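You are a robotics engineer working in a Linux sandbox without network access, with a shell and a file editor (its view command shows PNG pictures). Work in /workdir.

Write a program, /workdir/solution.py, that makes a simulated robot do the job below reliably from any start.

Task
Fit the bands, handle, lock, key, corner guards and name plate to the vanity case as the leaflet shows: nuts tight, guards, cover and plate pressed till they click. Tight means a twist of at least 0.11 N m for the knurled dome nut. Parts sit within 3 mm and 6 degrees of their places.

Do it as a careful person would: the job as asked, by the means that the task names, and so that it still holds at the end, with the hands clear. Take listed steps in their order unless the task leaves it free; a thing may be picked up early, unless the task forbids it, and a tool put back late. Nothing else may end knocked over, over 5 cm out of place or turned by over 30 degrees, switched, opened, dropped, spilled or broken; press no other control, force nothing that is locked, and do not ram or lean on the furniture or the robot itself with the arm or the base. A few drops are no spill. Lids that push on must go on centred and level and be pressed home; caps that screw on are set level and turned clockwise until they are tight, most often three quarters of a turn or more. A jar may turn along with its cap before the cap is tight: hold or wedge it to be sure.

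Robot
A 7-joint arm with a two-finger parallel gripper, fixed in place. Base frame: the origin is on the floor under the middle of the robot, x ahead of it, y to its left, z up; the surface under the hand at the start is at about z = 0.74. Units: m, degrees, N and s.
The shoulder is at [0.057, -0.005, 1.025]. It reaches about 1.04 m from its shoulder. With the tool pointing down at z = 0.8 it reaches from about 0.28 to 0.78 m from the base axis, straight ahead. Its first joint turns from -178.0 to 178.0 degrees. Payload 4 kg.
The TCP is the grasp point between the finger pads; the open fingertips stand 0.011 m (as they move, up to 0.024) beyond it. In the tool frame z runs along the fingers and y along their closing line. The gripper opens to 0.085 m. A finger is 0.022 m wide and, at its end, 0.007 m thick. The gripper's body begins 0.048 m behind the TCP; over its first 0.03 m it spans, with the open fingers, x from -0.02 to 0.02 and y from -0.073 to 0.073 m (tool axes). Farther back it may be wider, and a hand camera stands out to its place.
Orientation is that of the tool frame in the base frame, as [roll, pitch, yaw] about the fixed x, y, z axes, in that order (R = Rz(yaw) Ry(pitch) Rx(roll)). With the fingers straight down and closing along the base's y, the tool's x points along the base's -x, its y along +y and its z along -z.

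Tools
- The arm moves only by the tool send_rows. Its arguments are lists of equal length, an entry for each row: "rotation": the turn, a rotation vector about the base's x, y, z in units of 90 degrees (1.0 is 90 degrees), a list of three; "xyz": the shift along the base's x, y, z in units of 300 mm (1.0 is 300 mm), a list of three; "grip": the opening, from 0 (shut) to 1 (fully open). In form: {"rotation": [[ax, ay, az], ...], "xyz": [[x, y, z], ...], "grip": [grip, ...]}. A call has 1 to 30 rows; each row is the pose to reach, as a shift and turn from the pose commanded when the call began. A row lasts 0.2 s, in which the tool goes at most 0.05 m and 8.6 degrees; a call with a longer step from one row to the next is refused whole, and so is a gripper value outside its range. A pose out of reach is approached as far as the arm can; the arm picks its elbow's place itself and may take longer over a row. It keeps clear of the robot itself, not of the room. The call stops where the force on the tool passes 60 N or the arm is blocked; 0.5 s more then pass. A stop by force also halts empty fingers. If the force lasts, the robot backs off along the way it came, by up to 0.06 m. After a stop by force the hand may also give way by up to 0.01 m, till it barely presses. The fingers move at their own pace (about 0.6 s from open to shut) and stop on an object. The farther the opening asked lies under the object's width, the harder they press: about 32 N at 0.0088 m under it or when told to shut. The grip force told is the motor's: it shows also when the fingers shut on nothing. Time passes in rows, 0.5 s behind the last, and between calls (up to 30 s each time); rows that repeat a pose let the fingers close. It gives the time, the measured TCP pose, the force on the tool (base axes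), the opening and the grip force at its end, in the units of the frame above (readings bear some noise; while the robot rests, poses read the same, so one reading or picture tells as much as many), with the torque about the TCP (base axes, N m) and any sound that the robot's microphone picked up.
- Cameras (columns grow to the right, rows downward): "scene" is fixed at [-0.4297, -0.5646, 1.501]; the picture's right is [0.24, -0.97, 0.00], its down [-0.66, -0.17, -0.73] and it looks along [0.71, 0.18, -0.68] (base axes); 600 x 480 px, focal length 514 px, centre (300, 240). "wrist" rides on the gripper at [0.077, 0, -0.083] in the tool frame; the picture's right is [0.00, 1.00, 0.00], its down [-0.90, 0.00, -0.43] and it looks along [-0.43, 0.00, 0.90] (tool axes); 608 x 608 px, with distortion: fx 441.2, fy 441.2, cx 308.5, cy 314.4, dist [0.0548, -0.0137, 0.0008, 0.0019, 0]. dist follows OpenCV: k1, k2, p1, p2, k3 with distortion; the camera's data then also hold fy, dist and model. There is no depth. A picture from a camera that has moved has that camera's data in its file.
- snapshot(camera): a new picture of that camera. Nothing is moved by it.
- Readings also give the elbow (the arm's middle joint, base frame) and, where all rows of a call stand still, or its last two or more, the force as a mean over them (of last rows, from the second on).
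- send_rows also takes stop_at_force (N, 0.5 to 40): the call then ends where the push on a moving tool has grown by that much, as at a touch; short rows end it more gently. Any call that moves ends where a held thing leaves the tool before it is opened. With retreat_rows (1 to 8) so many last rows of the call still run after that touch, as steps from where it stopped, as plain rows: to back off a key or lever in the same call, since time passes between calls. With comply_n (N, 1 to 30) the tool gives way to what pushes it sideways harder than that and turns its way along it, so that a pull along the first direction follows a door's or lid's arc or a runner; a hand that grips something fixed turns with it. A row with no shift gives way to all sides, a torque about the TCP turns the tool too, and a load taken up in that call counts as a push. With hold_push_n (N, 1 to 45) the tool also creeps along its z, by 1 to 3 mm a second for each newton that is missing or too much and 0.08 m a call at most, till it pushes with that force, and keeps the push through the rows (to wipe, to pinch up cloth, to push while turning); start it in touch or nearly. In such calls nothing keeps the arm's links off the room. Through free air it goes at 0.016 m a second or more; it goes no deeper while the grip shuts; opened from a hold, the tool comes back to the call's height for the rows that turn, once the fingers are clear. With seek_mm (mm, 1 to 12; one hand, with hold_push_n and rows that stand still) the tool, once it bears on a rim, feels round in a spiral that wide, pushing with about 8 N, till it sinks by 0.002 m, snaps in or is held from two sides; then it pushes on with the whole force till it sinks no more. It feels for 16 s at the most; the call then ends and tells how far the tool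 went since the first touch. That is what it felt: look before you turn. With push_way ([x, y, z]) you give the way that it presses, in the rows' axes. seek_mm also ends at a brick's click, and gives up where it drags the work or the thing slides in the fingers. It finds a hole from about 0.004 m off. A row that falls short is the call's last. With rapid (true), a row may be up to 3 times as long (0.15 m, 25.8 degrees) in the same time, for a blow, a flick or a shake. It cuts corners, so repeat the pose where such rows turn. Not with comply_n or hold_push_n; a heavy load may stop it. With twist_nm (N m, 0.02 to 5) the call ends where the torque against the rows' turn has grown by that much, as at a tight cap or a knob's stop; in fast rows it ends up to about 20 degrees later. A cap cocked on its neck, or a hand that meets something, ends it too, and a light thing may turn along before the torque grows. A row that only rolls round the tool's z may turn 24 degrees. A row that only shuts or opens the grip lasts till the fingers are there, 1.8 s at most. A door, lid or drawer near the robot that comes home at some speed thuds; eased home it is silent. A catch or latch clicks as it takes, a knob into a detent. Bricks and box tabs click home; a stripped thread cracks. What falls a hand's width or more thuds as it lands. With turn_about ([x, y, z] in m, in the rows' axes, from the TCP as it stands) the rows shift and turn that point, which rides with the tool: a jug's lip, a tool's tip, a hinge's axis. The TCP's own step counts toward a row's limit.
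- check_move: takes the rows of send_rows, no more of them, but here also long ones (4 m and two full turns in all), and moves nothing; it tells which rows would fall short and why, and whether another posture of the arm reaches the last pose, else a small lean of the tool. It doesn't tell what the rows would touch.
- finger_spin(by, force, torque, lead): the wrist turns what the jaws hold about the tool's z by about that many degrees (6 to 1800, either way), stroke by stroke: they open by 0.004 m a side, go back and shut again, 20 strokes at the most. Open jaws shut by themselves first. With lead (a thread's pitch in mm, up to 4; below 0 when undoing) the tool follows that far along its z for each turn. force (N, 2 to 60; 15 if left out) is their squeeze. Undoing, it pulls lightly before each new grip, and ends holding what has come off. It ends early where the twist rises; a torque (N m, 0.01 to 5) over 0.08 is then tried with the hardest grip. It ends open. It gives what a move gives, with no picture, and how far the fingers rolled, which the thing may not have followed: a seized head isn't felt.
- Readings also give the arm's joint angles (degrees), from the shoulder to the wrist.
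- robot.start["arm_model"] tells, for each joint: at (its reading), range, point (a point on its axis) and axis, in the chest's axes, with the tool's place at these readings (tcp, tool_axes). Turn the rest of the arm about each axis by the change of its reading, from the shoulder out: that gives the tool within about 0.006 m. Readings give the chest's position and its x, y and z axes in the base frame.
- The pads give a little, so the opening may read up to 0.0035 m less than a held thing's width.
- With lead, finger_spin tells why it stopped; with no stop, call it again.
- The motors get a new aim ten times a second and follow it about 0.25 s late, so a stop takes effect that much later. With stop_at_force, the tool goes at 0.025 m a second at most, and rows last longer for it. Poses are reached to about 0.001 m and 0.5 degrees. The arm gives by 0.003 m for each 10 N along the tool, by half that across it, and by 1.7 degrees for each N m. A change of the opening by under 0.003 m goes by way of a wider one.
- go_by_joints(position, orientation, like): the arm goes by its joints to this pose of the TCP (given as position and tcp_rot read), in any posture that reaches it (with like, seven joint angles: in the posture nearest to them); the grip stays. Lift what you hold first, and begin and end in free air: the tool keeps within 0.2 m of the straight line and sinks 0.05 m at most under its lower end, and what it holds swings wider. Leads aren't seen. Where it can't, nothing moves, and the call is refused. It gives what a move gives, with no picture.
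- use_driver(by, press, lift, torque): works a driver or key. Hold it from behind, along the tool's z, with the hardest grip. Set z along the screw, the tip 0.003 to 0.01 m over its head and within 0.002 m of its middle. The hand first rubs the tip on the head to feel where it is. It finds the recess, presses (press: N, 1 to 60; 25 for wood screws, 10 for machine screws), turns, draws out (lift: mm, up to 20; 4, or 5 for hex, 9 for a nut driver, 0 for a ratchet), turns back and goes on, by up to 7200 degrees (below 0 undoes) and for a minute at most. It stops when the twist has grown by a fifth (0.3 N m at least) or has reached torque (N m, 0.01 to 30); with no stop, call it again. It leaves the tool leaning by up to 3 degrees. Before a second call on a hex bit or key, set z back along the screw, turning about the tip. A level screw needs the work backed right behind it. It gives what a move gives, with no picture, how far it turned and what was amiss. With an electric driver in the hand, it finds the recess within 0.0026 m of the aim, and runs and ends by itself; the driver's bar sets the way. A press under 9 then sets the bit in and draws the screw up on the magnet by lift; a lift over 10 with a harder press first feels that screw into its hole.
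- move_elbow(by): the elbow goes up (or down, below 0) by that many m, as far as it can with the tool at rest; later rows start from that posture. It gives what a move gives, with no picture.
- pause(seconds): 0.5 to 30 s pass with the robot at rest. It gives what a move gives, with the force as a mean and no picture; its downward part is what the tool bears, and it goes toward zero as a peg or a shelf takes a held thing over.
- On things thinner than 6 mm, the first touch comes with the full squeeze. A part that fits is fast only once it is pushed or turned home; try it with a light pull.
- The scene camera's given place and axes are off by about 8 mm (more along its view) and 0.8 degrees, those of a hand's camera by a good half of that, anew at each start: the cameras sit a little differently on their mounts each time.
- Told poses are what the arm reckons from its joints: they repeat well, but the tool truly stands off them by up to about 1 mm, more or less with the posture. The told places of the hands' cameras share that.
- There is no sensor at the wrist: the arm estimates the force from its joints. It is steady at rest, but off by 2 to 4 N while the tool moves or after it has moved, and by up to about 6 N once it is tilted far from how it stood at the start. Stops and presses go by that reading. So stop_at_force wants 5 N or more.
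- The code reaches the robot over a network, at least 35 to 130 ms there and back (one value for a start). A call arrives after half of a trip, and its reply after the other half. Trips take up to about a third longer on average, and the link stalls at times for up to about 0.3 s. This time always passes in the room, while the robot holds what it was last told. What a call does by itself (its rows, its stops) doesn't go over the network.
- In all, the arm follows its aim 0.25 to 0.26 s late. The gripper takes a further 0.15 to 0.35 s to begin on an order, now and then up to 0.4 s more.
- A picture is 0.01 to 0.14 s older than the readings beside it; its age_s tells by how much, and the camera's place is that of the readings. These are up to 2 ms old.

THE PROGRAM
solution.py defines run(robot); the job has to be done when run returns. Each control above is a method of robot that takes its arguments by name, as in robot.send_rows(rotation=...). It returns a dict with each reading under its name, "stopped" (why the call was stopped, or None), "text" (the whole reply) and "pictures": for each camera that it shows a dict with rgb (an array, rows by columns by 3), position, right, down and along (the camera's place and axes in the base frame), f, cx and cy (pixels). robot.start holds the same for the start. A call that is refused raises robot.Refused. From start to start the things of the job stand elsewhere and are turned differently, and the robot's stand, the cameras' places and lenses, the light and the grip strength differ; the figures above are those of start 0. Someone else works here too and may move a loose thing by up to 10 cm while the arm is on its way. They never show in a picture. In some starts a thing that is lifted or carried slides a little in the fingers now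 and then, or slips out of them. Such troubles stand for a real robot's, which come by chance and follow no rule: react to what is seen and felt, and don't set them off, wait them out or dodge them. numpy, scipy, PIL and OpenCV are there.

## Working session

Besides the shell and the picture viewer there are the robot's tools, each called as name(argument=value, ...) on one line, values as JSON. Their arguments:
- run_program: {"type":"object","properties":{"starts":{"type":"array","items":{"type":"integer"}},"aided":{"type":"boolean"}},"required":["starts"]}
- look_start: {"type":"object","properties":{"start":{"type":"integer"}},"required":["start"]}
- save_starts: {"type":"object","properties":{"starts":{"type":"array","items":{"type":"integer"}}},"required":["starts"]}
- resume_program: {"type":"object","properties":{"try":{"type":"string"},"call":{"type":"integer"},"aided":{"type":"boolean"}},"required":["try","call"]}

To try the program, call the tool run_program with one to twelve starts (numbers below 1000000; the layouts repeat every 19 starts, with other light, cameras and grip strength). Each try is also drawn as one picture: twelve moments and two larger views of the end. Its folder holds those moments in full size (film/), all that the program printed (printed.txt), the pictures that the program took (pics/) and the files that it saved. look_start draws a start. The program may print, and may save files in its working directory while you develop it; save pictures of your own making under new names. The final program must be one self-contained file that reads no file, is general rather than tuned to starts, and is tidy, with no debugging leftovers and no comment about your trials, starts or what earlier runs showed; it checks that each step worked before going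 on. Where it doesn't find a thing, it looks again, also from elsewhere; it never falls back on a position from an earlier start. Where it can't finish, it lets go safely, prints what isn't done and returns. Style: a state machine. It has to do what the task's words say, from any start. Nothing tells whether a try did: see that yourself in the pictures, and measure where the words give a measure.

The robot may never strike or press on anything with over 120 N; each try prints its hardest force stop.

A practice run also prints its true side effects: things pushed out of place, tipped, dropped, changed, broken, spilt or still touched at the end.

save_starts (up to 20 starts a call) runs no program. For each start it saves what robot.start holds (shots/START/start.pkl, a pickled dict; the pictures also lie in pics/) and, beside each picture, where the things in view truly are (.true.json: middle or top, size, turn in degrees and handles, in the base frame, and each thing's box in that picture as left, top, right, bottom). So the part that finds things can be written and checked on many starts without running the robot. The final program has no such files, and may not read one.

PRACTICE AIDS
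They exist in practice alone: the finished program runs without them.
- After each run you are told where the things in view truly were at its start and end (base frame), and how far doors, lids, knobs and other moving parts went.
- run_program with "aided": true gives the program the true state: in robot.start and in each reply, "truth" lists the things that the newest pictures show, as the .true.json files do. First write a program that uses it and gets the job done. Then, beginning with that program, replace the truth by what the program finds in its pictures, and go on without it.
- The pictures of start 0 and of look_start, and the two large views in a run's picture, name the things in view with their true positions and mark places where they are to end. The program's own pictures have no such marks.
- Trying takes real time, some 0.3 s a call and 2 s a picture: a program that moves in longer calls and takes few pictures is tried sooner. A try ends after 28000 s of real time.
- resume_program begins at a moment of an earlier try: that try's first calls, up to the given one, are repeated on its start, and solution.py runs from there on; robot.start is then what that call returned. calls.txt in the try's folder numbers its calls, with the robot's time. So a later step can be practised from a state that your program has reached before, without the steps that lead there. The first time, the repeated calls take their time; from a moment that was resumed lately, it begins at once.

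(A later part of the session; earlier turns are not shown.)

```bash
cd /workdir && wc -l src/*.py && cat dev/build.sh
```

```text
   89 src/a_geom.py
  103 src/b_shape.py
  147 src/c_parts.py
  280 src/d_view.py
  309 src/e_arm.py
  172 src/f_plan.py
  313 src/g_find.py
  545 src/h_job.py
 1958 total
#!/bin/bash
# build.sh dev|final
cd /workdir
if [ "$1" = final ]; then cat src/*.py | grep -v '#DBG' > solution.py; else cat src/*.py dev/hooks.py $2 > solution.py; fi
python3 -m py_compile solution.py && wc -l solution.py
```

```bash
cd /workdir && cat src/h_job.py
```

```text
# ---------------------------------------------------------------- the job

class State(Enum):
    SURVEY = auto()         # find the case and the leaflet from high up
    CALIBRATE = auto()      # work out how the hand's camera sits, and find the parts
    CHOOSE = auto()         # choose the part for the leaflet's next step
    SEARCH = auto()         # look for a part whose place is not known
    INSPECT = auto()        # measure how the part lies
    PLAN = auto()           # choose a grasp and a seat
    PICK = auto()
    SET_ASIDE = auto()      # put the part down where it can be taken in a better way
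    ALIGN = auto()          # bring the part over its seat by sight
    INSERT = auto()         # lower it by touch
    PRESS = auto()
    SCREW = auto()
    VERIFY = auto()
    REVIEW = auto()         # look the finished case over
    RECOVER = auto()
    FINISH = auto()
    END = auto()


TABLE_GUESS = 0.74
SURVEY_HEIGHT = 0.48
SURVEY_STOPS = [(0.43, a) for a in (54, 18, -18, -54)] + [(0.70, a) for a in (-60, -36, -12, 12, 36, 60)]
CALIBRATION_STOPS = ((0.27, -140, 25), (0.25, -70, 8), (0.25, 0, 30), (0.22, 0, 0), (0.25, 70, 8), (0.27, 140, 25))
PATIENCE = 10               # setbacks in one step after which the job is given up
TOLERANCE = 3 * MM, 6.0


class Job:
    """A state machine: each state is a method that gives the next state or raises Setback."""

    def __init__(self, robot):
        self.arm = Arm(robot)
        self.todo = list(LEAFLET_STEPS)
        self.table = None
        self.cast = np.zeros(2)
        self.views = []         # the latest pictures of what is being worked on
        self.part = None
        self.grasp = None
        self.step = None        # the leaflet's step that the part is on its way to, if it is not to be set aside
        self.held = None        # the pose of the part in the tool's frame
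        self.last_seen = None   # where a part was before it went missing
        self.setbacks = 0
        self.attempts = 0       # at fitting the part as it is held now

    def run(self):
        state = State.SURVEY
        state = getattr(self, "first", state)  #DBG
        while state is not State.END:
            dbg("==", state.name, self.todo and self.todo[0][0].name); keep(self, state.name)  #DBG
            try:
                state = getattr(self, state.name.lower())()
            except (Setback, self.arm.robot.Refused) as setback:
                dbg("SETBACK", state.name, self.todo and self.todo[0][0].name, setback)  #DBG
                self.setbacks += 1
                if state is State.FINISH:
                    state = State.END
                elif self.setbacks < PATIENCE:
                    state = State.RECOVER
                else:
                    print(f"Giving up: {setback}.")
                    state = State.FINISH
        if self.todo:
            print("Not done:", ", ".join(kind.name for kind, _ in self.todo))

    # ------------------------------------------------------------ looking

    def look(self):
        view = self.arm.look()
        view.balance(self.cast)
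        return view

    def look_at(self, points, distance, count=2, without=None):
        """Pictures of the points from so many sides."""
        arm, views = self.arm, []
        for _ in range(count):
            T = viewpoint(points, distance, self.table.room(without), arm.joints, [view.eye for view in views])
            arm.travel(T, self.table.room())
            if self.held is None and arm.asked < WIDE_OPEN:
                arm.grip(WIDE_OPEN)
            views.append(self.look())
        return views

    def sweep(self, middle):
        """Pictures from high up of the table to both sides of a heading."""
        self.arm.line(moved(self.arm.aim, UP * max(TABLE_GUESS + 0.37 - self.arm.aim[2, 3], 0)))
        views = []
        for radius, bearing in SURVEY_STOPS:
            eye = shift(*SHOULDER[:2], TABLE_GUESS + SURVEY_HEIGHT) @ turn("z", middle + bearing) @ shift(radius)
            T = eye @ turn("z", -90) @ turn("x", 180) @ inv(CAMERA_MOUNT)
            if joints_for(T) is not None:
                self.arm.jump(T)
                views.append(self.look())
        return views

    def see_case(self, views):
        """Follow the case, which may have slid a little; tell if it shows about where it was."""
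        table = self.table
        things = [thing for thing in table.mounted() + table.loose if thing.middle[2] > table.case.pose[2, 3] - 0.01]
        if self.held is not None:
            things.append(Thing(self.part.shape, views[-1].tool @ self.held))
        views = [view.screened([planes for thing in things for planes in thing.planes]) for view in views]
        sigma = leeway(0.7, 0.5, 0.1, 0.2)
        found = fit(CASE, views, table.case.pose, sigma)
        if found.score < 0.7:
            guesses = [table.case.pose @ turn("z", a) for a in (0, -1, 1, -2, 2, -4, 4)]
            found = max(found, home_in(CASE, views, guesses, 0.02, leeway(3, 0.5, 0.1, 1)), key=lambda f: f.score)
        dbg("case", found, inv(table.case.pose) @ found.pose)  #DBG
        if found.score > 0.45:
            table.case.pose = found.pose
        return found.score > 0.45

    def find_case_anew(self):
        table = self.table
        view, = self.look_at(apply(table.case.pose, CASE.corners), 0.42, 1)
        found = find_case([view], table.level)
        dbg("case anew", found)  #DBG
        if found.score < 0.25:
            raise Setback("the case is not to be seen")
        spin = heading(found.pose[:3, 0]) - heading(table.case.pose[:3, 0])
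        table.case.pose = pose((turn("z", spin) @ table.case.pose)[:3, :3], (*found.pose[:2, 3], table.case.pose[2, 3]))

    def see_held(self, view):
        """Measure how the part sits in the fingers, where it may have slid or swung."""
        part, pinch = self.part, self.grasp.pinch
        if not self.arm.holds(pinch.width):
            raise Setback(f"the {part.kind.name} is not in the fingers")
        guess = view.tool @ self.held
        middle = apply(guess, part.shape.middle)
        view = view.among_fingers(screens([self.table.case, *self.table.mounted()], view.eye, middle, part.shape.radius))
        axes = view.tool @ shift(*(self.held @ pinch.axes)[:3, 3])
        play = 0.3 if pinch.flat else 2
        steady = np.r_[2 * MM, 0.5 * MM, 0.4 * MM, np.radians([play, 3 if part.kind.symmetry else 0.3, play])]
        loose = np.r_[3 * MM, 0.5 * MM, 1.5 * MM, np.radians([play, 6, play])]
        found = fit(part.shape, [view], guess, steady, axes=axes)
        slides = [axes @ shift(x * MM, 0, z * MM) @ turn("y", a) @ inv(axes) @ guess
                  for x, z, a in itertools.product(range(-9, 10, 3), (-3, 0, 3), (-24, -14, -6, 0, 6, 14, 24))]
        slides.sort(key=lambda T: -nearness(part.shape, view, T))
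        slid = max((fit(part.shape, [view], T, loose, axes=axes) for T in slides[:6]), key=lambda f: f.score)
        dbg("held", found, inv(axes) @ found.pose @ inv(guess) @ axes, "alt", slid.score, inv(axes) @ slid.pose @ inv(guess) @ axes)  #DBG
        if slid.score > found.score + 0.06:
            found = slid
            dbg("SLID", part.kind.name)  #DBG
        shot(view, [(part.shape, found.pose)], "held")  #DBG
        if found.score < 0.3:
            raise Setback(f"the {part.kind.name} does not sit in the fingers as it should")
        self.hold(inv(view.tool) @ found.pose)

    def see_holders(self, view):
        """How far the parts that this one goes into sit off their seats, as a shift in the case's frame."""
        table, offsets = self.table, []
        for holder, thing in zip(table.fitted, mounted := table.mounted()):
            if holder.kind is HOLDERS.get(self.part.kind):
                others = [table.case, Thing(self.part.shape, view.tool @ self.held), *(t for t in mounted if t is not thing)]
                seen = view.screened(screens(others, view.eye, thing.middle, thing.shape.radius))
                found = fit(thing.shape, [seen], table.case.pose @ holder.place, leeway(0.5, 0.03, 0.05, 1), (4, 3, 2))
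                dbg("holder", found, inv(table.case.pose @ holder.place) @ found.pose)  #DBG
                shot(seen, [(thing.shape, found.pose)], "holder")  #DBG
                offsets.append((inv(table.case.pose) @ found.pose - holder.place)[:2, 3] * (found.score > 0.5))
        return shift(*np.clip(np.mean(offsets, axis=0), -MM, MM)) if offsets else np.eye(4)

    def see_fitted(self, part, views):
        """The fit of a part near its seat."""
        table = self.table
        place = table.case.pose @ part.place
        others = [table.case, *table.loose, *(t for t, p in zip(table.mounted(), table.fitted) if p is not part)]
        middle = apply(place, part.shape.middle)
        views = [view.screened(screens(others, view.eye, middle, part.shape.radius)) for view in views]
        fits = [fit(part.shape, views, place @ shift(x * MM), leeway(2, 0.4, 0.4, 2)) for x in (0, -3, 3)]
        found = max(fits, key=lambda f: f.score + 0.03 * (f is fits[0]))
        dbg("fitted", part.kind.name, found, inv(place) @ found.pose)  #DBG
        shot(views[0], [(part.shape, found.pose), (CASE, table.case.pose)], "verify")  #DBG
        return found

    # ------------------------------------------------------------ states that find things

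    def survey(self):
        scene = View(self.arm.robot.snapshot(camera="scene")["pictures"]["scene"])
        rough, = spot_oblong([scene], "red", TABLE_GUESS + CASE_SIZE[2] * MM, *CASE_SIZE[:2])
        self.views = self.sweep(heading((rough.pose if rough.score > 0.3 else self.arm.pose)[:3, 3] - SHOULDER))
        self.cast = self.cast + colour_cast(self.views)
        for view in self.views:
            view.balance(self.cast)
        case = find_case(self.views, TABLE_GUESS)
        dbg("case", case)  #DBG
        if case.score < 0.2:
            raise Setback("the case is not to be seen")
        self.table = Table(case.pose)
        self.table.fixtures += find_leaflet(self.views, self.table.level)
        return State.CALIBRATE

    def calibrate(self):
        """Find how the hand's camera sits from pictures of the case, and then all things in the pictures so far."""
        case, room = self.table.case.pose, self.table.room()
        views, fits = [], []
        for distance, facing, tilt in CALIBRATION_STOPS:
            facing += heading(case[:3, 3] - SHOULDER)
            poses = [aimed(case[:3, 3], case[:3, 3] + d * (turn("z", facing) @ turn("y", a))[:3, 2], facing)
                     for d in (distance, distance + 0.05) for a in (tilt, tilt - 12, tilt + 12)]
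            free = [T for T in poses if joints_for(T) is not None and room.clearance(T, WIDE_OPEN) > 45]
            if free:
                self.arm.travel(free[0], room)
                views.append(self.look())
                guesses = [moved(case, z * UP) @ turn("z", a + b) for z in (0, -0.008, 0.008) for a in (0, 180) for b in (0, -2, 2)]
                fits.append(home_in(CASE, views[-1:], guesses, 0.025, leeway(10, 10, 2, 2)))
                dbg("calibration", fits[-1])  #DBG
        good = [(view, found.pose) for view, found in zip(views, fits) if found.score > 0.7]
        if len(good) < 4:
            raise Setback("the case is not where it was")
        self.arm.camera_error, case = hand_eye(*zip(*good))
        dbg("hand eye", self.arm.camera_error, case)  #DBG
        self.views += views
        for view in self.views:
            view.camera = view.tool @ CAMERA_MOUNT @ self.arm.camera_error
        self.table = table = Table(case)
        table.fixtures += find_leaflet(self.views, table.level)
        table.trays = find_trays(self.views, table.level)
        table.bare = floor_map(self.views, "table", table.level) > 0
        table.take_stock(self.views)
        dbg("stock", len(table.fixtures), len(table.trays), len(table.loose), *table.loose)  #DBG
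        return State.CHOOSE

    def choose(self):
        if not self.todo:
            return State.REVIEW
        parts = [part for part in self.table.loose if part.kind is self.todo[0][0]]
        if not parts or self.last_seen is not None:
            return State.SEARCH
        on_case = self.table.case.pose[2, 3] - 0.02
        self.part = max(parts, key=lambda part: part.score - 0.2 * len(part.failed) + (part.middle[2] > on_case))
        return State.INSPECT

    def search(self):
        table, kind = self.table, self.todo[0][0]
        missing = table.missing(kind)
        for views in self.search_pictures(kind):
            table.take_stock(views)
            dbg("stock", *table.loose)  #DBG
            if table.missing(kind) < max(missing, 1):
                return State.CHOOSE
        raise Setback(f"a {kind.name} is not to be seen")

    def search_pictures(self, kind):
        """Pictures to look for a part in: round its last place, of the whole table, and of all that is like it."""
        table, views = self.table, []
        place, self.last_seen = self.last_seen, None
        if place is not None:
            around = np.r_[place[:2], table.ground(place) + 0.01] + ring(0.07, 0, sides=8)
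            views += self.look_at(around, 0.32, 3)
            yield views
        views += self.sweep(heading(table.case.pose[:3, 3] - SHOULDER) + wrap(11 * self.setbacks + 11, 36))
        yield views
        doubtful = [part for part in table.loose if part.kind.material == kind.material and part.score < 0.7]
        table.loose = [part for part in table.loose if part not in doubtful]
        blots = sorted(table.blots(views, kind.material), key=lambda blot: abs(np.log(blot.size / kind.shape.radius / 2)))
        visited = []
        for blot in blots:
            if len(visited) < 8 and all(np.linalg.norm(blot.place - other) > 0.06 for other in visited):
                visited.append(blot.place)
                with contextlib.suppress(Setback):
                    yield self.look_at(blot.place + ring(kind.shape.radius, 0, sides=8), 0.2 + 0.8 * kind.shape.radius)

    def inspect(self):
        part, table = self.part, self.table
        self.views = self.look_at(apply(part.pose, part.shape.corners), 0.165 + 0.8 * part.shape.radius, 2, part)
        found = table.match(part.kind, self.views, part.middle, 0.01, without=part, hint=part.pose)
        dbg("match", part.kind.name, found)  #DBG
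        if found.score < RECOGNISED - 0.05:
            table.loose.remove(part)
            table.mirages.append(part)
            self.last_seen = part.middle
            raise Setback(f"the {part.kind.name} is not where it was")
        part.pose, part.score = table.refine(part, self.views, found.pose).pose, found.score
        return State.PLAN

    def plan(self):
        part, table = self.part, self.table
        case, room = table.case.pose, table.room(part)
        steps = [step for step in self.todo if step[0] is part.kind]
        goals = [(T, 0.0) for _, place in steps for T in part.kind.twins(case @ place)]
        grasp = direct = best_grasp(part.kind, part.pose, goals, room, part.failed, 1 if part.kind is NUT else 90)
        if (direct is None or direct.cost > 4 + 3 * part.set_aside) and part.set_aside < 6:
            goals = interim_goals(part.kind, part.pose, table.free_spots(part))
            grasp = best_grasp(part.kind, part.pose, goals, room, part.failed) or direct
        if grasp is None:
            part.score -= 0.3
            raise Setback(f"there is no way to take the {part.kind.name}")
        self.grasp, self.step = grasp, None
        if grasp is direct:
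            self.step = min(steps, key=lambda step: gap(case @ step[1], grasp.goal)[0])
            part.place = inv(case) @ grasp.goal
            if part.kind is NUT:
                start = inv(case) @ stroke_start(case @ self.step[1], room) @ inv(grasp.tool)
                part.place = pose(start[:3, :3], part.place[:3, 3])
        dbg("grasp", part.kind.name, grasp.pinch.width, grasp.tool, grasp.opening, grasp.cost, self.step and self.step[1], grasp.goal)  #DBG
        return State.PICK

    # ------------------------------------------------------------ states that handle a part

    def hold(self, held):
        self.held = held
        self.arm.load = None if held is None else apply(held, self.part.shape.corners)

    def let_go(self):
        arm = self.arm
        self.part.pose = arm.pose @ self.held
        arm.grip(self.grasp.pinch.width + LET_GO)
        self.hold(None)
        self.table.loose.append(self.part)
        arm.line(arm.aim @ shift(z=-0.035), step=0.012)

    def pick(self):
        arm, part, grasp, table = self.arm, self.part, self.grasp, self.table
        width = grasp.pinch.width
        part.failed.append(grasp.tool)
        arm.grip(grasp.opening)
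        arm.travel(part.pose @ grasp.tool @ shift(z=-0.035), table.room())
        view = self.look()
        found = table.refine(part, [view, *self.views], part.pose)
        share, length = agreement(part.shape, table.unblocked([view], part.middle, part.shape.radius, part), found.pose, 2)
        dbg("before grasp", found, (share, length))  #DBG
        if length > 40 and share < 0.4:
            raise Setback(f"the {part.kind.name} has been moved")
        part.pose = found.pose
        take = part.pose @ grasp.tool
        arm.line(take @ shift(z=-0.018))
        if arm.feel(take, 8, 0.004) and gap(arm.pose, take)[0] > 2 * MM:
            raise Setback("the fingers have met something")
        if grasp.pinch.under and table.room(part).clearance(take, width) < 1.6:
            arm.grip(width + 2.5)
            arm.feel(moved(arm.aim, -3 * MM * UP), 5)
        dbg("at grasp", inv(take) @ arm.pose)  #DBG
        arm.grip(width - 10)
        if not arm.holds(width):
            raise Setback(f"the fingers have missed the {part.kind.name}")
        table.loose.remove(part)
        self.hold(shift(z=(inv(arm.pose) @ take)[2, 3]) @ inv(grasp.tool))
        self.attempts = 0
        if arm.feel(moved(arm.aim, 0.03 * UP), 8, 0.005):
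            if self.step is None or gap(part.pose, table.case.pose @ part.place)[0] > 6 * MM:
                self.let_go()
                raise Setback(f"the {part.kind.name} is stuck")
            arm.line(take)
            if part.kind is NUT:
                return State.SCREW
            self.let_go()
            return State.VERIFY
        if not arm.holds(width):
            raise Setback(f"the {part.kind.name} is not in the fingers")
        part.failed.pop()
        return State.ALIGN if self.step else State.SET_ASIDE

    def set_aside(self):
        arm, goal = self.arm, self.grasp.goal
        arm.travel(moved(goal @ inv(self.held), 0.035 * UP), self.table.room())
        if not self.attempts:
            self.see_held(self.look())
        arm.line(moved(goal @ inv(self.held), (0.03 if self.attempts else 0.012) * UP))
        if not arm.feel(moved(goal @ inv(self.held), -0.01 * UP), 5):
            raise Setback("there is nothing to set the part down on")
        self.part.set_aside += 1
        self.let_go()
        return State.INSPECT

    def over_seat(self, height):
        """The tool's pose with the part so high (mm) over its seat; a guard comes in from outside its corner."""
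        aside = np.clip(height / 12, 0, 1.7) * MM if self.part.kind is GUARD else 0
        return self.grasp.goal @ shift(aside, aside, height * MM) @ inv(self.held)

    def height(self):
        """How high (mm) the held part is over its seat."""
        return (inv(self.grasp.goal) @ self.arm.pose @ self.held)[2, 3] / MM

    def align(self):
        arm, part, grasp, table = self.arm, self.part, self.grasp, self.table
        grasp.goal = table.case.pose @ part.place
        for height in part.kind.entry + np.array([45, 6, 6, 6]):
            arm.travel(self.over_seat(height), table.room())
            view = self.look()
            self.see_held(view)
            if not self.see_case([view]):
                self.find_case_anew()
                raise Setback("the case has been moved")
            grasp.goal = table.case.pose @ self.see_holders(view) @ part.place
            if best_goal(self.held, grasp.pinch.width, [(grasp.goal, 0)], table.room(), grasp.pinch.under + 1.5) is None:
                self.attempts += 1
                raise Setback(f"the {part.kind.name} cannot be fitted as it is held")
            distance, angle = gap(self.over_seat(height), arm.aim)
            if height < part.kind.entry + 10 and distance < 2.5 * MM and angle < 3:
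                return State.INSERT
        raise Setback(f"the {part.kind.name} does not keep still")

    def insert(self):
        arm, kind = self.arm, self.part.kind
        seated = NUT_TRAVEL + 2.7 if kind is NUT else self.grasp.pinch.under + 1.5 + 1.5 * (kind.fastening == "press")
        arm.clicks = 0
        arm.line(self.over_seat(kind.entry + 3))
        arm.feel(self.over_seat(-4), 6)
        dbg("lowered", kind.name, inv(self.grasp.goal) @ arm.pose @ self.held, arm.clicks, arm.stopped[:20])  #DBG
        if not arm.clicks and self.height() > seated:
            arm.push(8, seek_mm=2)
            dbg("SOUGHT", kind.name, inv(self.grasp.goal) @ arm.pose @ self.held, arm.clicks, arm.stopped)  #DBG
        if not arm.clicks:
            self.see_held(self.look())
            dbg("seated", inv(self.grasp.goal) @ arm.pose @ self.held)  #DBG
            if self.height() > seated + 1 or kind.misfit(arm.pose @ self.held, self.grasp.goal)[1] > TOLERANCE[1]:
                raise Setback(f"the {kind.name} does not go in")
        if kind.fastening:
            return State.SCREW if kind.fastening == "screw" else State.PRESS
        self.let_go()
        return State.VERIFY

    def press(self):
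        """Press the part till it clicks: first as it is held, then with the fingertips on top of it."""
        arm = self.arm
        for force in (10, 18):
            if not arm.clicks:
                arm.push(force)
                dbg("PUSHED", force, self.height(), arm.clicks)  #DBG
        holding = arm.pose
        self.let_go()
        if not arm.clicks:
            above = arm.aim
            arm.grip(self.grasp.pinch.width - 14)
            arm.feel(holding, 6, 0.004)
            for force in (15, 25, 35):
                if not arm.clicks:
                    arm.push(force)
                    dbg("PRESSED", force, inv(holding) @ arm.pose, arm.clicks)  #DBG
            arm.line(above, step=0.012)
        if not arm.clicks:
            raise Setback(f"the {self.part.kind.name} has not clicked")
        return State.VERIFY

    def screw(self):
        """Run the nut down and tighten it, and feel from its height whether it has come home.

        The fingers alone slip on the nut before it is safely tight, so for the last strokes their tips
        press the bridge down; the stack then springs back against the nut.
        """
        arm, part = self.arm, self.part
        opening = NUT_WIDTH + LET_GO
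        place = self.table.case.pose @ part.place
        start = pose((place @ self.grasp.tool)[:3, :3], apply(place, (fingertip(NUT_WIDTH) + 2.5) * MM * UP))
        arm.push(4, STROKE)
        arm.grip(opening)
        self.hold(None)
        part.pose = place
        self.table.loose.append(part)
        rest = NUT_TRAVEL
        while True:
            for height in np.arange(rest, -THREAD_PITCH / 2, -THREAD_PITCH * 3 * STROKE / 360):
                arm.line(moved(start, max(height, 0) * MM * UP))
                arm.ratchet(3, STROKE, opening)
            for _ in range(2):
                arm.line(moved(start, -2 * MM * UP))
                arm.grip(0)
                bridge = arm.push(8, STROKE - 4)[2, 3]
                arm.grip(opening)
                arm.line(moved(start, 0.5 * MM * UP) @ turn("z", STROKE - 4))
            arm.line(start)
            arm.ratchet(2, STROKE, opening)
            arm.line(moved(start, 0.02 * UP))
            arm.grip(0)
            arm.feel(moved(start, 0.008 * UP), 5)
            before, rest = rest, (arm.push(5)[2, 3] - bridge) / MM - NUT_HEIGHT
            dbg("nut rest", rest, (bridge - start[2, 3]) / MM)  #DBG
            arm.line(moved(start, 0.035 * UP), step=0.012)
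            arm.grip(opening)
            if -1 < rest < 0.1 or abs(rest) < 1 and before - rest < 0.25:
                return State.VERIFY
            if rest < -1 or before - rest < 0.25:
                part.pose = moved(place, rest * MM * UP)
                raise Setback("the nut has not taken the thread")

    def verify(self):
        part, table = self.part, self.table
        table.loose.remove(part)
        try:
            for count in (0, 2):
                corners = apply(part.pose, part.shape.corners)
                views = self.look_at(corners, 0.18 + 0.6 * part.shape.radius, count) or [self.look()]
                self.see_case(views)
                found = self.see_fitted(part, views)
                distance, angle = part.kind.misfit(found.pose, table.case.pose @ part.place)
                if found.score > 0.5 and distance < TOLERANCE[0] - 0.5 * MM and angle < TOLERANCE[1] - 1:
                    break
            else:
                raise Setback(f"the {part.kind.name} does not sit in its place")
        except Setback:
            table.loose.append(part)
            raise
        part.pose = inv(table.case.pose) @ found.pose
        table.fitted.append(part)
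        self.todo = [step for step in self.todo if step is not self.step]
        self.setbacks = 0
        return State.CHOOSE

    def review(self):
        table = self.table
        views = self.look_at(apply(table.case.pose, CASE.corners), 0.27, 3)
        self.see_case(views)
        for part in table.fitted:
            self.see_fitted(part, views)
        return State.FINISH

    # ------------------------------------------------------------ states for when something has gone wrong

    def recover(self):
        """Back away, and go on with the part that is still in the hand or else with empty fingers."""
        arm, table = self.arm, self.table
        if table is None or table.bare is None:
            return State.SURVEY
        if self.held is not None and arm.opening < arm.asked + 0.9:
            self.last_seen = apply(arm.pose @ self.held, self.part.shape.middle)
            self.hold(None)
        if self.held is None:
            if table.room().clearance(arm.pose, arm.opening) < 15:
                arm.grip(max(arm.opening + 4, self.grasp.opening if self.grasp else 0))
                arm.line(arm.aim @ shift(z=-0.04), step=0.012)
            return State.CHOOSE
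        if table.room().clearance(arm.pose, arm.opening, arm.load) < 15:
            arm.feel(moved(arm.aim, 0.04 * UP), 10, 0.005)
        self.attempts += 1
        if self.step and self.attempts < 3:
            return State.ALIGN
        goals = interim_goals(self.part.kind, arm.pose @ self.held, table.free_spots(self.part))
        goals = [(T, cost + 3 * (gap(T, self.grasp.goal)[0] < 0.04)) for T, cost in goals]
        self.grasp.goal, self.step = best_goal(self.held, arm.opening + LET_GO, goals, table.room(), 8), None
        return State.FINISH if self.grasp.goal is None else State.SET_ASIDE

    def finish(self):
        """Put down what is still in the hand, and take the hand clear of everything."""
        arm = self.arm
        if self.held is not None:
            arm.feel(moved(arm.aim, (self.table.level - arm.aim[2, 3]) * UP), 5, 0.005)
            self.let_go()
        arm.line(moved(arm.aim, np.clip(TABLE_GUESS + 0.25 - arm.aim[2, 3], 0, 0.15) * UP))
        return State.END


def run(robot):
    Job(robot).run()
```

```bash
cd /workdir && cat src/a_geom.py src/b_shape.py src/c_parts.py
```

```text
import contextlib
import copy
import heapq
import itertools
from dataclasses import dataclass, field
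from enum import Enum, auto

import cv2
import numpy as np
from scipy.optimize import least_squares
from scipy.spatial import ConvexHull, cKDTree
from scipy.spatial.transform import Rotation

MM = 1e-3
UP = np.array([0.0, 0.0, 1.0])


# ---------------------------------------------------------------- poses (4 x 4 matrices)

def unit(v):
    v = np.asarray(v, float)
    return v / np.maximum(np.linalg.norm(v, axis=-1, keepdims=True), 1e-12)


def pose(rotation=None, position=(0, 0, 0)):
    T = np.eye(4)
    if rotation is not None:
        T[:3, :3] = rotation
    T[:3, 3] = position
    return T


def shift(x=0.0, y=0.0, z=0.0):
    return pose(None, (x, y, z))


def turn(axis, degrees):
    i, j = {"x": (1, 2), "y": (2, 0), "z": (0, 1)}[axis]
    c, s = np.cos(np.radians(degrees)), np.sin(np.radians(degrees))
    T = np.eye(4)
    T[i, i], T[i, j], T[j, i], T[j, j] = c, -s, s, c
    return T


def inv(T):
    return pose(T[:3, :3].T, -T[:3, :3].T @ T[:3, 3])


def apply(T, points):
    return np.asarray(points, float) @ T[:3, :3].T + T[:3, 3]


def moved(T, by):
    return pose(T[:3, :3], T[:3, 3] + by)


def nudge(step):
    """The pose of a small step: three shifts (m) and a rotation vector (rad)."""
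    return pose(Rotation.from_rotvec(step[3:]).as_matrix(), step[:3])


def rotvec(T):
    return Rotation.from_matrix(T[:3, :3]).as_rotvec()


def gap(A, B):
    """Distance (m) and angle (degrees) between two poses."""
    cos = (np.sum(A[:3, :3] * B[:3, :3]) - 1) / 2
    return np.linalg.norm(A[:3, 3] - B[:3, 3]), np.degrees(np.arccos(np.clip(cos, -1, 1)))


def between(A, B, share):
    partial = Rotation.from_rotvec(share * rotvec(B @ inv(A))).as_matrix()
    return pose(partial @ A[:3, :3], A[:3, 3] + share * (B[:3, 3] - A[:3, 3]))


def heading(v):
    return np.degrees(np.arctan2(v[1], v[0]))


def lean(v):
    """Angle of a unit vector from the vertical."""
    return np.degrees(np.arccos(np.clip(v[2], -1, 1)))


def wrap(degrees, period=360.0):
    return (degrees + period / 2) % period - period / 2


# ---------------------------------------------------------------- shapes (given in mm)

def box(x0, x1, y0, y1, z0, z1):
    return np.array(list(itertools.product((x0, x1), (y0, y1), (z0, z1))), float)


def slab(length, width, z0, z1, x=0.0, y=0.0):
    return box(x - length / 2, x + length / 2, y - width / 2, y + width / 2, z0, z1)


def ring(radius, z, x=0.0, y=0.0, sides=24):
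    a = np.arange(sides) * 2 * np.pi / sides
    return np.c_[x + radius * np.cos(a), y + radius * np.sin(a), np.full(sides, z)]


def frame(length, width, z, x=0.0, y=0.0):
    return np.array([[x + a * length / 2, y + b * width / 2, z]
                     for a, b in ((1, 1), (-1, 1), (-1, -1), (1, -1))])


def lathe(profile, x=0.0, y=0.0, sides=24):
    return np.vstack([ring(radius, z, x, y, sides) for radius, z in profile])


def planes_of(corners):
    """The faces of a convex solid as rows (normal, offset); inside is below zero."""
    planes = ConvexHull(corners).equations
    return planes[np.unique(planes.round(6) + 0.0, axis=0, return_index=True)[1]]


def depth_outside(planes, points):
    return (points @ planes[:, :3].T + planes[:, 3]).max(axis=-1)


def shadowed(planes, points, eye, slack=0.15 * MM):
    """Which of the points a convex solid hides from the eye."""
    start = points @ planes[:, :3].T + planes[:, 3] + slack
    rate = (eye - points) @ planes[:, :3].T
    rate = np.where(np.abs(rate) < 1e-12, 1e-12, rate)
    cross = -start / rate
    enter = np.where(rate < 0, cross, 0).max(axis=1)
    leave = np.where(rate > 0, cross, 1).min(axis=1)
    return np.maximum(enter, 0) < np.minimum(leave, 1)


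class Shape:
    """A thing as convex solids, with outlines drawn on its upward faces, sampled along its edges.

    marks are outlines at which the colour changes, seams are bright lines; both are closed loops.
    Solids in mute hide what is behind them but show no edges of their own.
    """

    def __init__(self, solids, marks=(), seams=(), mute=(), spacing=1.5, creases=0.5):
        self.solids = [np.asarray(s, float) * MM for s in (*solids, *mute)]
        self.planes = [planes_of(s) for s in self.solids]
        self.corners = np.vstack(self.solids)
        self.middle = (self.corners.min(axis=0) + self.corners.max(axis=0)) / 2
        self.radius = np.linalg.norm(self.corners - self.middle, axis=1).max()
        self.spacing = spacing * MM
        rows = [self._solid_edges(i, creases) for i in range(len(solids))]
        for loops, bright in ((marks, 0), (seams, 1)):
            for loop in loops:
                for a, b in zip(loop * MM, np.roll(loop, -1, axis=0) * MM):
                    rows.append(self._sample(a, b, UP, UP, 1.0, bright))
        table = np.vstack(rows)
        self.point, self.along, self.left, self.right = (table[:, i:i + 3] for i in (0, 3, 6, 9))
        self.crease, self.bright = table[:, 12], table[:, 13] > 0

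    def _sample(self, a, b, left, right, crease, bright):
        n = max(1, round(np.linalg.norm(b - a) / self.spacing))
        points = a + np.outer((np.arange(n) + 0.5) / n, b - a)
        return np.c_[points, np.tile([*(b - a) / n, *left, *right, crease, bright], (n, 1))]

    def _solid_edges(self, index, creases):
        corners = self.solids[index]
        hull = ConvexHull(corners)
        rows = []
        for face, neighbours in enumerate(hull.neighbors):
            for k, other in enumerate(neighbours):
                left, right = hull.equations[face, :3], hull.equations[other, :3]
                if other > face and left @ right < 0.9999:
                    a, b = corners[np.delete(hull.simplices[face], k)]
                    rows.append(self._sample(a, b, left, right, creases * (left @ right < 0.5), 0))
        table = np.vstack(rows)
        free = np.ones(len(table), bool)
        points, left, right = table[:, :3], table[:, 6:9], table[:, 9:12]
        for planes in self.planes[:index] + self.planes[index + 1:]:
            for way in (left, right):
                free &= depth_outside(planes, points + 0.1 * MM * way) > 0.06 * MM
        return table[free]

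    def edges_from(self, eye):
        """The samples seen from the eye (in the shape's frame), and how sharp each should be."""
        sight = eye - self.point
        a = np.einsum("ij,ij->i", sight, self.left) > 0
        b = np.einsum("ij,ij->i", sight, self.right) > 0
        weight = np.where(a != b, 1.0, (a & b) * self.crease)
        seen = np.flatnonzero(weight)
        for planes in self.planes:
            seen = seen[~shadowed(planes, self.point[seen], eye)]
        return seen, weight[seen]


# ---------------------------------------------------------------- the kit (sizes in mm)

@dataclass
class Pinch:
    """A way to have a part between the pads."""
    centre: tuple           # the point midway between the pads
    spin: float             # the closing line, as a turn of the part's y about its z
    width: float
    depth: float            # how far past the centre the fingertips should reach
    floor: float = None     # a level of the part that the fingertips have to stay above
    cost: float = 0.0
    under: float = 0.0      # how far the fingertips may reach below the part's foot
    flat: bool = True       # whether the pads lie on flat faces, which square the part up

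    @property
    def axes(self):
        return shift(*np.multiply(self.centre, MM)) @ turn("z", self.spin) @ turn("x", 180)


@dataclass(eq=False)
class Kind:
    name: str
    shape: Shape
    material: str
    symmetry: float         # the turn about z after which the part is the same; 0 if it is round
    pinches: list
    rests: list             # how it can lie: the lean of its z, and the heading in it of the side that is up
    entry: float            # how far over its seat it first meets the case
    fastening: str = None

    def lying(self, tilt, side):
        """The pose in which it leans so, with its middle over the origin and its foot at z = 0."""
        T = turn("y", -tilt) @ turn("z", -side) @ shift(*-self.shape.middle)
        return moved(T, -UP * apply(T, self.shape.corners)[:, 2].min())

    def twins(self, T):
        """All poses in which the part stands as it does at T."""
        return [T @ turn("z", a) for a in np.arange(0, 360, self.symmetry or 15)]

    def misfit(self, A, B):
        """Distance and angle between two poses of the part, its symmetry allowed for."""
        distance = np.linalg.norm(apply(A, self.shape.middle) - apply(B, self.shape.middle))
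        if not self.symmetry:
            return distance, lean(A[:3, :3].T @ B[:3, 2])
        return distance, min(gap(A, twin)[1] for twin in self.twins(B))


def guard_shape():
    wall = np.array([[x, y, z] for x in (0, 3)
                     for y, z in ((3, 0), (-27.5, 0), (-27.5, -10), (-17.8, -17.8), (3, -17.8))])
    top = np.array([[x, y, z] for z in (0, 3)
                    for x, y in ((3, 3), (-27.5, 3), (-27.5, -18.5), (-18.5, -27.5), (3, -27.5))])
    knob = lathe([(9.47, 3), (9.47, 11.25), (6.5, 14.7), (3.9, 15.5), (0.5, 16)], -13.75, -13.75)
    return Shape([top, wall, wall[:, [1, 0, 2]], knob], spacing=1)


def handle_shape():
    angle = np.radians([4, 17, 31, 45, 60, 75, 90, 105, 120, 135, 149, 163, 176])
    radius = np.array([50.35, 49.8, 48.8, 47.4, 44.65, 41.65, 40.25])
    path = np.r_[radius, radius[-2::-1]][:, None] * np.c_[np.cos(angle), np.sin(angle)] + (0, 0.3)
    section = ring(6.9, 0, sides=16)
    hoops = [np.c_[x + section[:, 0] * dz, section[:, 1], z - section[:, 0] * dx]
             for (x, z), (dx, dz) in zip(path, unit(np.gradient(path, axis=0)))]
    tabs = [box(s * 44.1, s * 89.6, -8.9, 8.9, 0, 3.4) for s in (1, -1)]
    lips = [box(s * 84.3, s * 89.6, -8.9, 8.9, 3.4, 7.2) for s in (1, -1)]
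    return Shape(tabs + lips + [np.vstack(pair) for pair in zip(hoops, hoops[1:])], creases=0.3)


def key_shape():
    head = np.array([[s * x, y, z] for s in (1, -1) for y in (-1.1, 1.1)
                     for x, z in ((4.1, 15.7), (10.7, 23.3), (10.7, 32.4), (7.1, 36))])
    return Shape([head, slab(8.2, 2.2, 0, 15.7)], spacing=1, creases=1)


def stud_holes(z):
    return [ring(3.27, z, 0, y) for y in (-28, 28)]


GUARD = Kind("corner guard", guard_shape(), "brass", 360,
             [Pinch((-13.75, -13.75, 8), a, 19, 4, 3, flat=False) for a in range(0, 180, 15)]
             + [Pinch((-12.25, -12.25, -3), 45, 43.5, 8, cost=2, flat=False)]
             + [Pinch((-12.25, -4, -1), 90, 31, 8, cost=2), Pinch((-4, -12.25, -1), 0, 31, 8, cost=2)],
             [(42.2, 45), (131, 180), (131, 270), (116, 45), (146, 225), (90, 0), (90, 90), (90, 180), (90, 270)], 18, "press")
BAND = Kind("band", Shape([slab(27.5, 169.3, 0, 4)], stud_holes(4),
                          [np.array([[x, -80, 4], [x, 80, 4]]) for x in (-11.25, 11.25)]), "leather", 180,
            [Pinch((0, y, 2), 90, 28, 4, cost=abs(y) / 15, under=3) for y in (0, -15, 15)], [(0, 0)], 23)
SADDLE = Kind("saddle", Shape([box(-10.85, 10.85, s * 9.85, s * 38.75, 0, 7.75) for s in (1, -1)]
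                              + [slab(21.7, 19.7, 0, 3.3)], stud_holes(7.75), spacing=1), "steel", 180,
              [Pinch((0, 0, 2), 90, 22, 4, under=3), Pinch((0, 0, 4), 0, 78, 4, cost=3)], [(0, 0), (180, 0), (90, 0)], 19)
HANDLE = Kind("handle", handle_shape(), "leather", 180,
              [Pinch((0, 0, 40.5), 0, 14, 9, flat=False)], [(0, 0), (93, 90)], 5)
BRIDGE = Kind("bridge", Shape([slab(19.8, 77.6, 0, 3.5), np.vstack([slab(14, 19.4, 3.5, 10.5), slab(11, 16.4, 3.5, 12)])],
                              stud_holes(3.5), spacing=1), "brass", 180,
              [Pinch((0, 0, 8.5), 0, 19.5, 3.5, 4), Pinch((0, 0, 8.5), 90, 14, 3.5, 4),
               Pinch((0, 0, 2), 90, 20, 2, cost=1), Pinch((0, 0, 2), 0, 78, 4, cost=4)], [(0, 0), (180, 0), (113, 0)], 11)
NUT_WIDTH, NUT_HEIGHT, NUT_TRAVEL, THREAD_PITCH = 18.0, 15.6, 4.7, 0.8
NUT = Kind("nut", Shape([lathe([(8.93, 0), (8.93, 9), (6.6, 12.65), (3.8, 14.7), (0.5, 15.6)])], spacing=1), "brass", 0,
           [Pinch((0, 0, 5.5), a, NUT_WIDTH, 3.5) for a in range(0, 180, 15)], [(0, 0), (90, 0)], 8, "screw")
BARREL = Kind("lock barrel", Shape([slab(29.2, 17.2, 0, 9.1), slab(18.3, 12.3, 9.1, 20.7)], [frame(9.5, 3.6, 20.7)],
                                   spacing=1, creases=1), "dark", 180,
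              [Pinch((0, 0, 16), 0, 12.5, 5, 9.5), Pinch((0, 0, 16), 90, 18.5, 5, 9.5, cost=0.3),
               Pinch((0, 0, 5), 90, 30, 5, cost=2), Pinch((0, 0, 5), 0, 18, 5, cost=2)], [(0, 0), (96, 90), (115, 0), (180, 0)], 10)
PLATE = Kind("name plate", Shape([slab(49.5, 23.5, 0, 7)], [frame(42.1, 16.1, 7)], spacing=1), "brass", 180,
             [Pinch((0, 0, 4), 0, 24, 3), Pinch((0, 0, 4), 90, 50, 3, cost=0.5)], [(0, 0), (180, 90), (90, 90)], 3, "press")
COVER = Kind("lock cover", Shape([slab(42.3, 30.4, 0, 13.4)], [frame(20.7, 14.85, 13.4)], spacing=1), "brass", 180,
             [Pinch((0, 0, 8), 0, 31, 5), Pinch((0, 0, 8), 90, 43, 5, cost=0.3)], [(0, 0), (180, 90), (90, 90), (90, 0)], 21, "press")
KEY = Kind("key", key_shape(), "steel", 180,
           [Pinch((0, 0, 29), 0, 2.2, 7), Pinch((0, 0, 28), 90, 21.5, 5, cost=2)], [(0, 0), (90, 90)], 12)

CASE_SIZE = np.array([300, 170, 85])
STUDS = [(x, y) for x in (-70, 70) for y in (-28, 28)]
LOCK_Y, PLATE_Y = -56, 54
CASE = Shape([lathe([(2.5, 0), (2.5, 19.8), (1.7, 22.5)], x, y, 12) for x, y in STUDS],
             [ring(4, 0.2, x, y) for x in (-135.9, 135.9) for y in (-70.95, 70.95)]
             + [frame(44.4, 18.4, 2.8, 0, PLATE_Y), frame(36.3, 24.3, 9.45, 0, LOCK_Y), frame(30.9, 18.9, 9.45, 0, LOCK_Y)],
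             [frame(286, 156, 0)], [slab(36.3, 24.3, 0, 9.45, 0, LOCK_Y)], spacing=2)
CASE_BODY = Shape([slab(*CASE_SIZE[:2], -CASE_SIZE[2], 0), *(solid / MM for solid in CASE.solids)], spacing=3)
CASE_TRIM = CASE.solids + [MM * solid for solid in (
    slab(45, 19, 0, 3, 0, PLATE_Y), *(slab(30, 6, -85, 0, x, y) for x in (-70, 70) for y in (-86, 86)))]

BOARD = slab(248.3, 308.4, 0, 9)
RAIL_TRAY = Shape([BOARD] + [slab(229, width, 9, 18, 0, y) for y, width in ((-104.8, 7.7), (-20, 7.7), (57.9, 5.8), (93.8, 5.8))],
                  spacing=3)
KEY_STAND = (74.65, -9.8)
BLOCK_TRAY = Shape([BOARD, slab(139, 13.6, 9, 18, -40, 57.1)]
                   + [slab(25.6, 25.6, 9, 31, x, -111.6) for x in (-88, -30, 28, 86)]
                   + [slab(29.5, 6.15, 9, 21, KEY_STAND[0], KEY_STAND[1] + y) for y in (-4.8, 4.8)], spacing=3)
LEAFLET_LEAN = turn("y", 30)
LEAFLET = Shape([apply(LEAFLET_LEAN, box(0, 3, -211, 211, 0, 298))], spacing=4)
LEAFLET_STAND = Shape([np.vstack([box(0, 152, -211, 211, 0, 0), box(148, 152, -211, 211, 260, 260)])], spacing=5)
HOLDERS = {HANDLE: SADDLE, KEY: BARREL}     # parts that go into other parts, which have some play


def seat(x, y, z, spin=0):
    return shift(x * MM, y * MM, z * MM) @ turn("z", spin)


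LEAFLET_STEPS = (
    [(GUARD, seat(x, y, -1, spin)) for x, y, spin in ((150, 85, 0), (-150, 85, 90), (-150, -85, 180), (150, -85, 270))]
    + [(BAND, seat(x, 0, 0)) for x in (-70, 70)]
    + [(SADDLE, seat(x, 0, 4)) for x in (-70, 70)]
    + [(HANDLE, seat(0, 0, 7.4))]
    + [(BRIDGE, seat(x, 0, 12)) for x in (-70, 70)]
    + [(NUT, seat(x, y, 16)) for x, y in STUDS]
    + [(BARREL, seat(0, LOCK_Y, 0)), (PLATE, seat(0, PLATE_Y, 0)), (COVER, seat(0, LOCK_Y, 0)), (KEY, seat(0, LOCK_Y, 9))])
```

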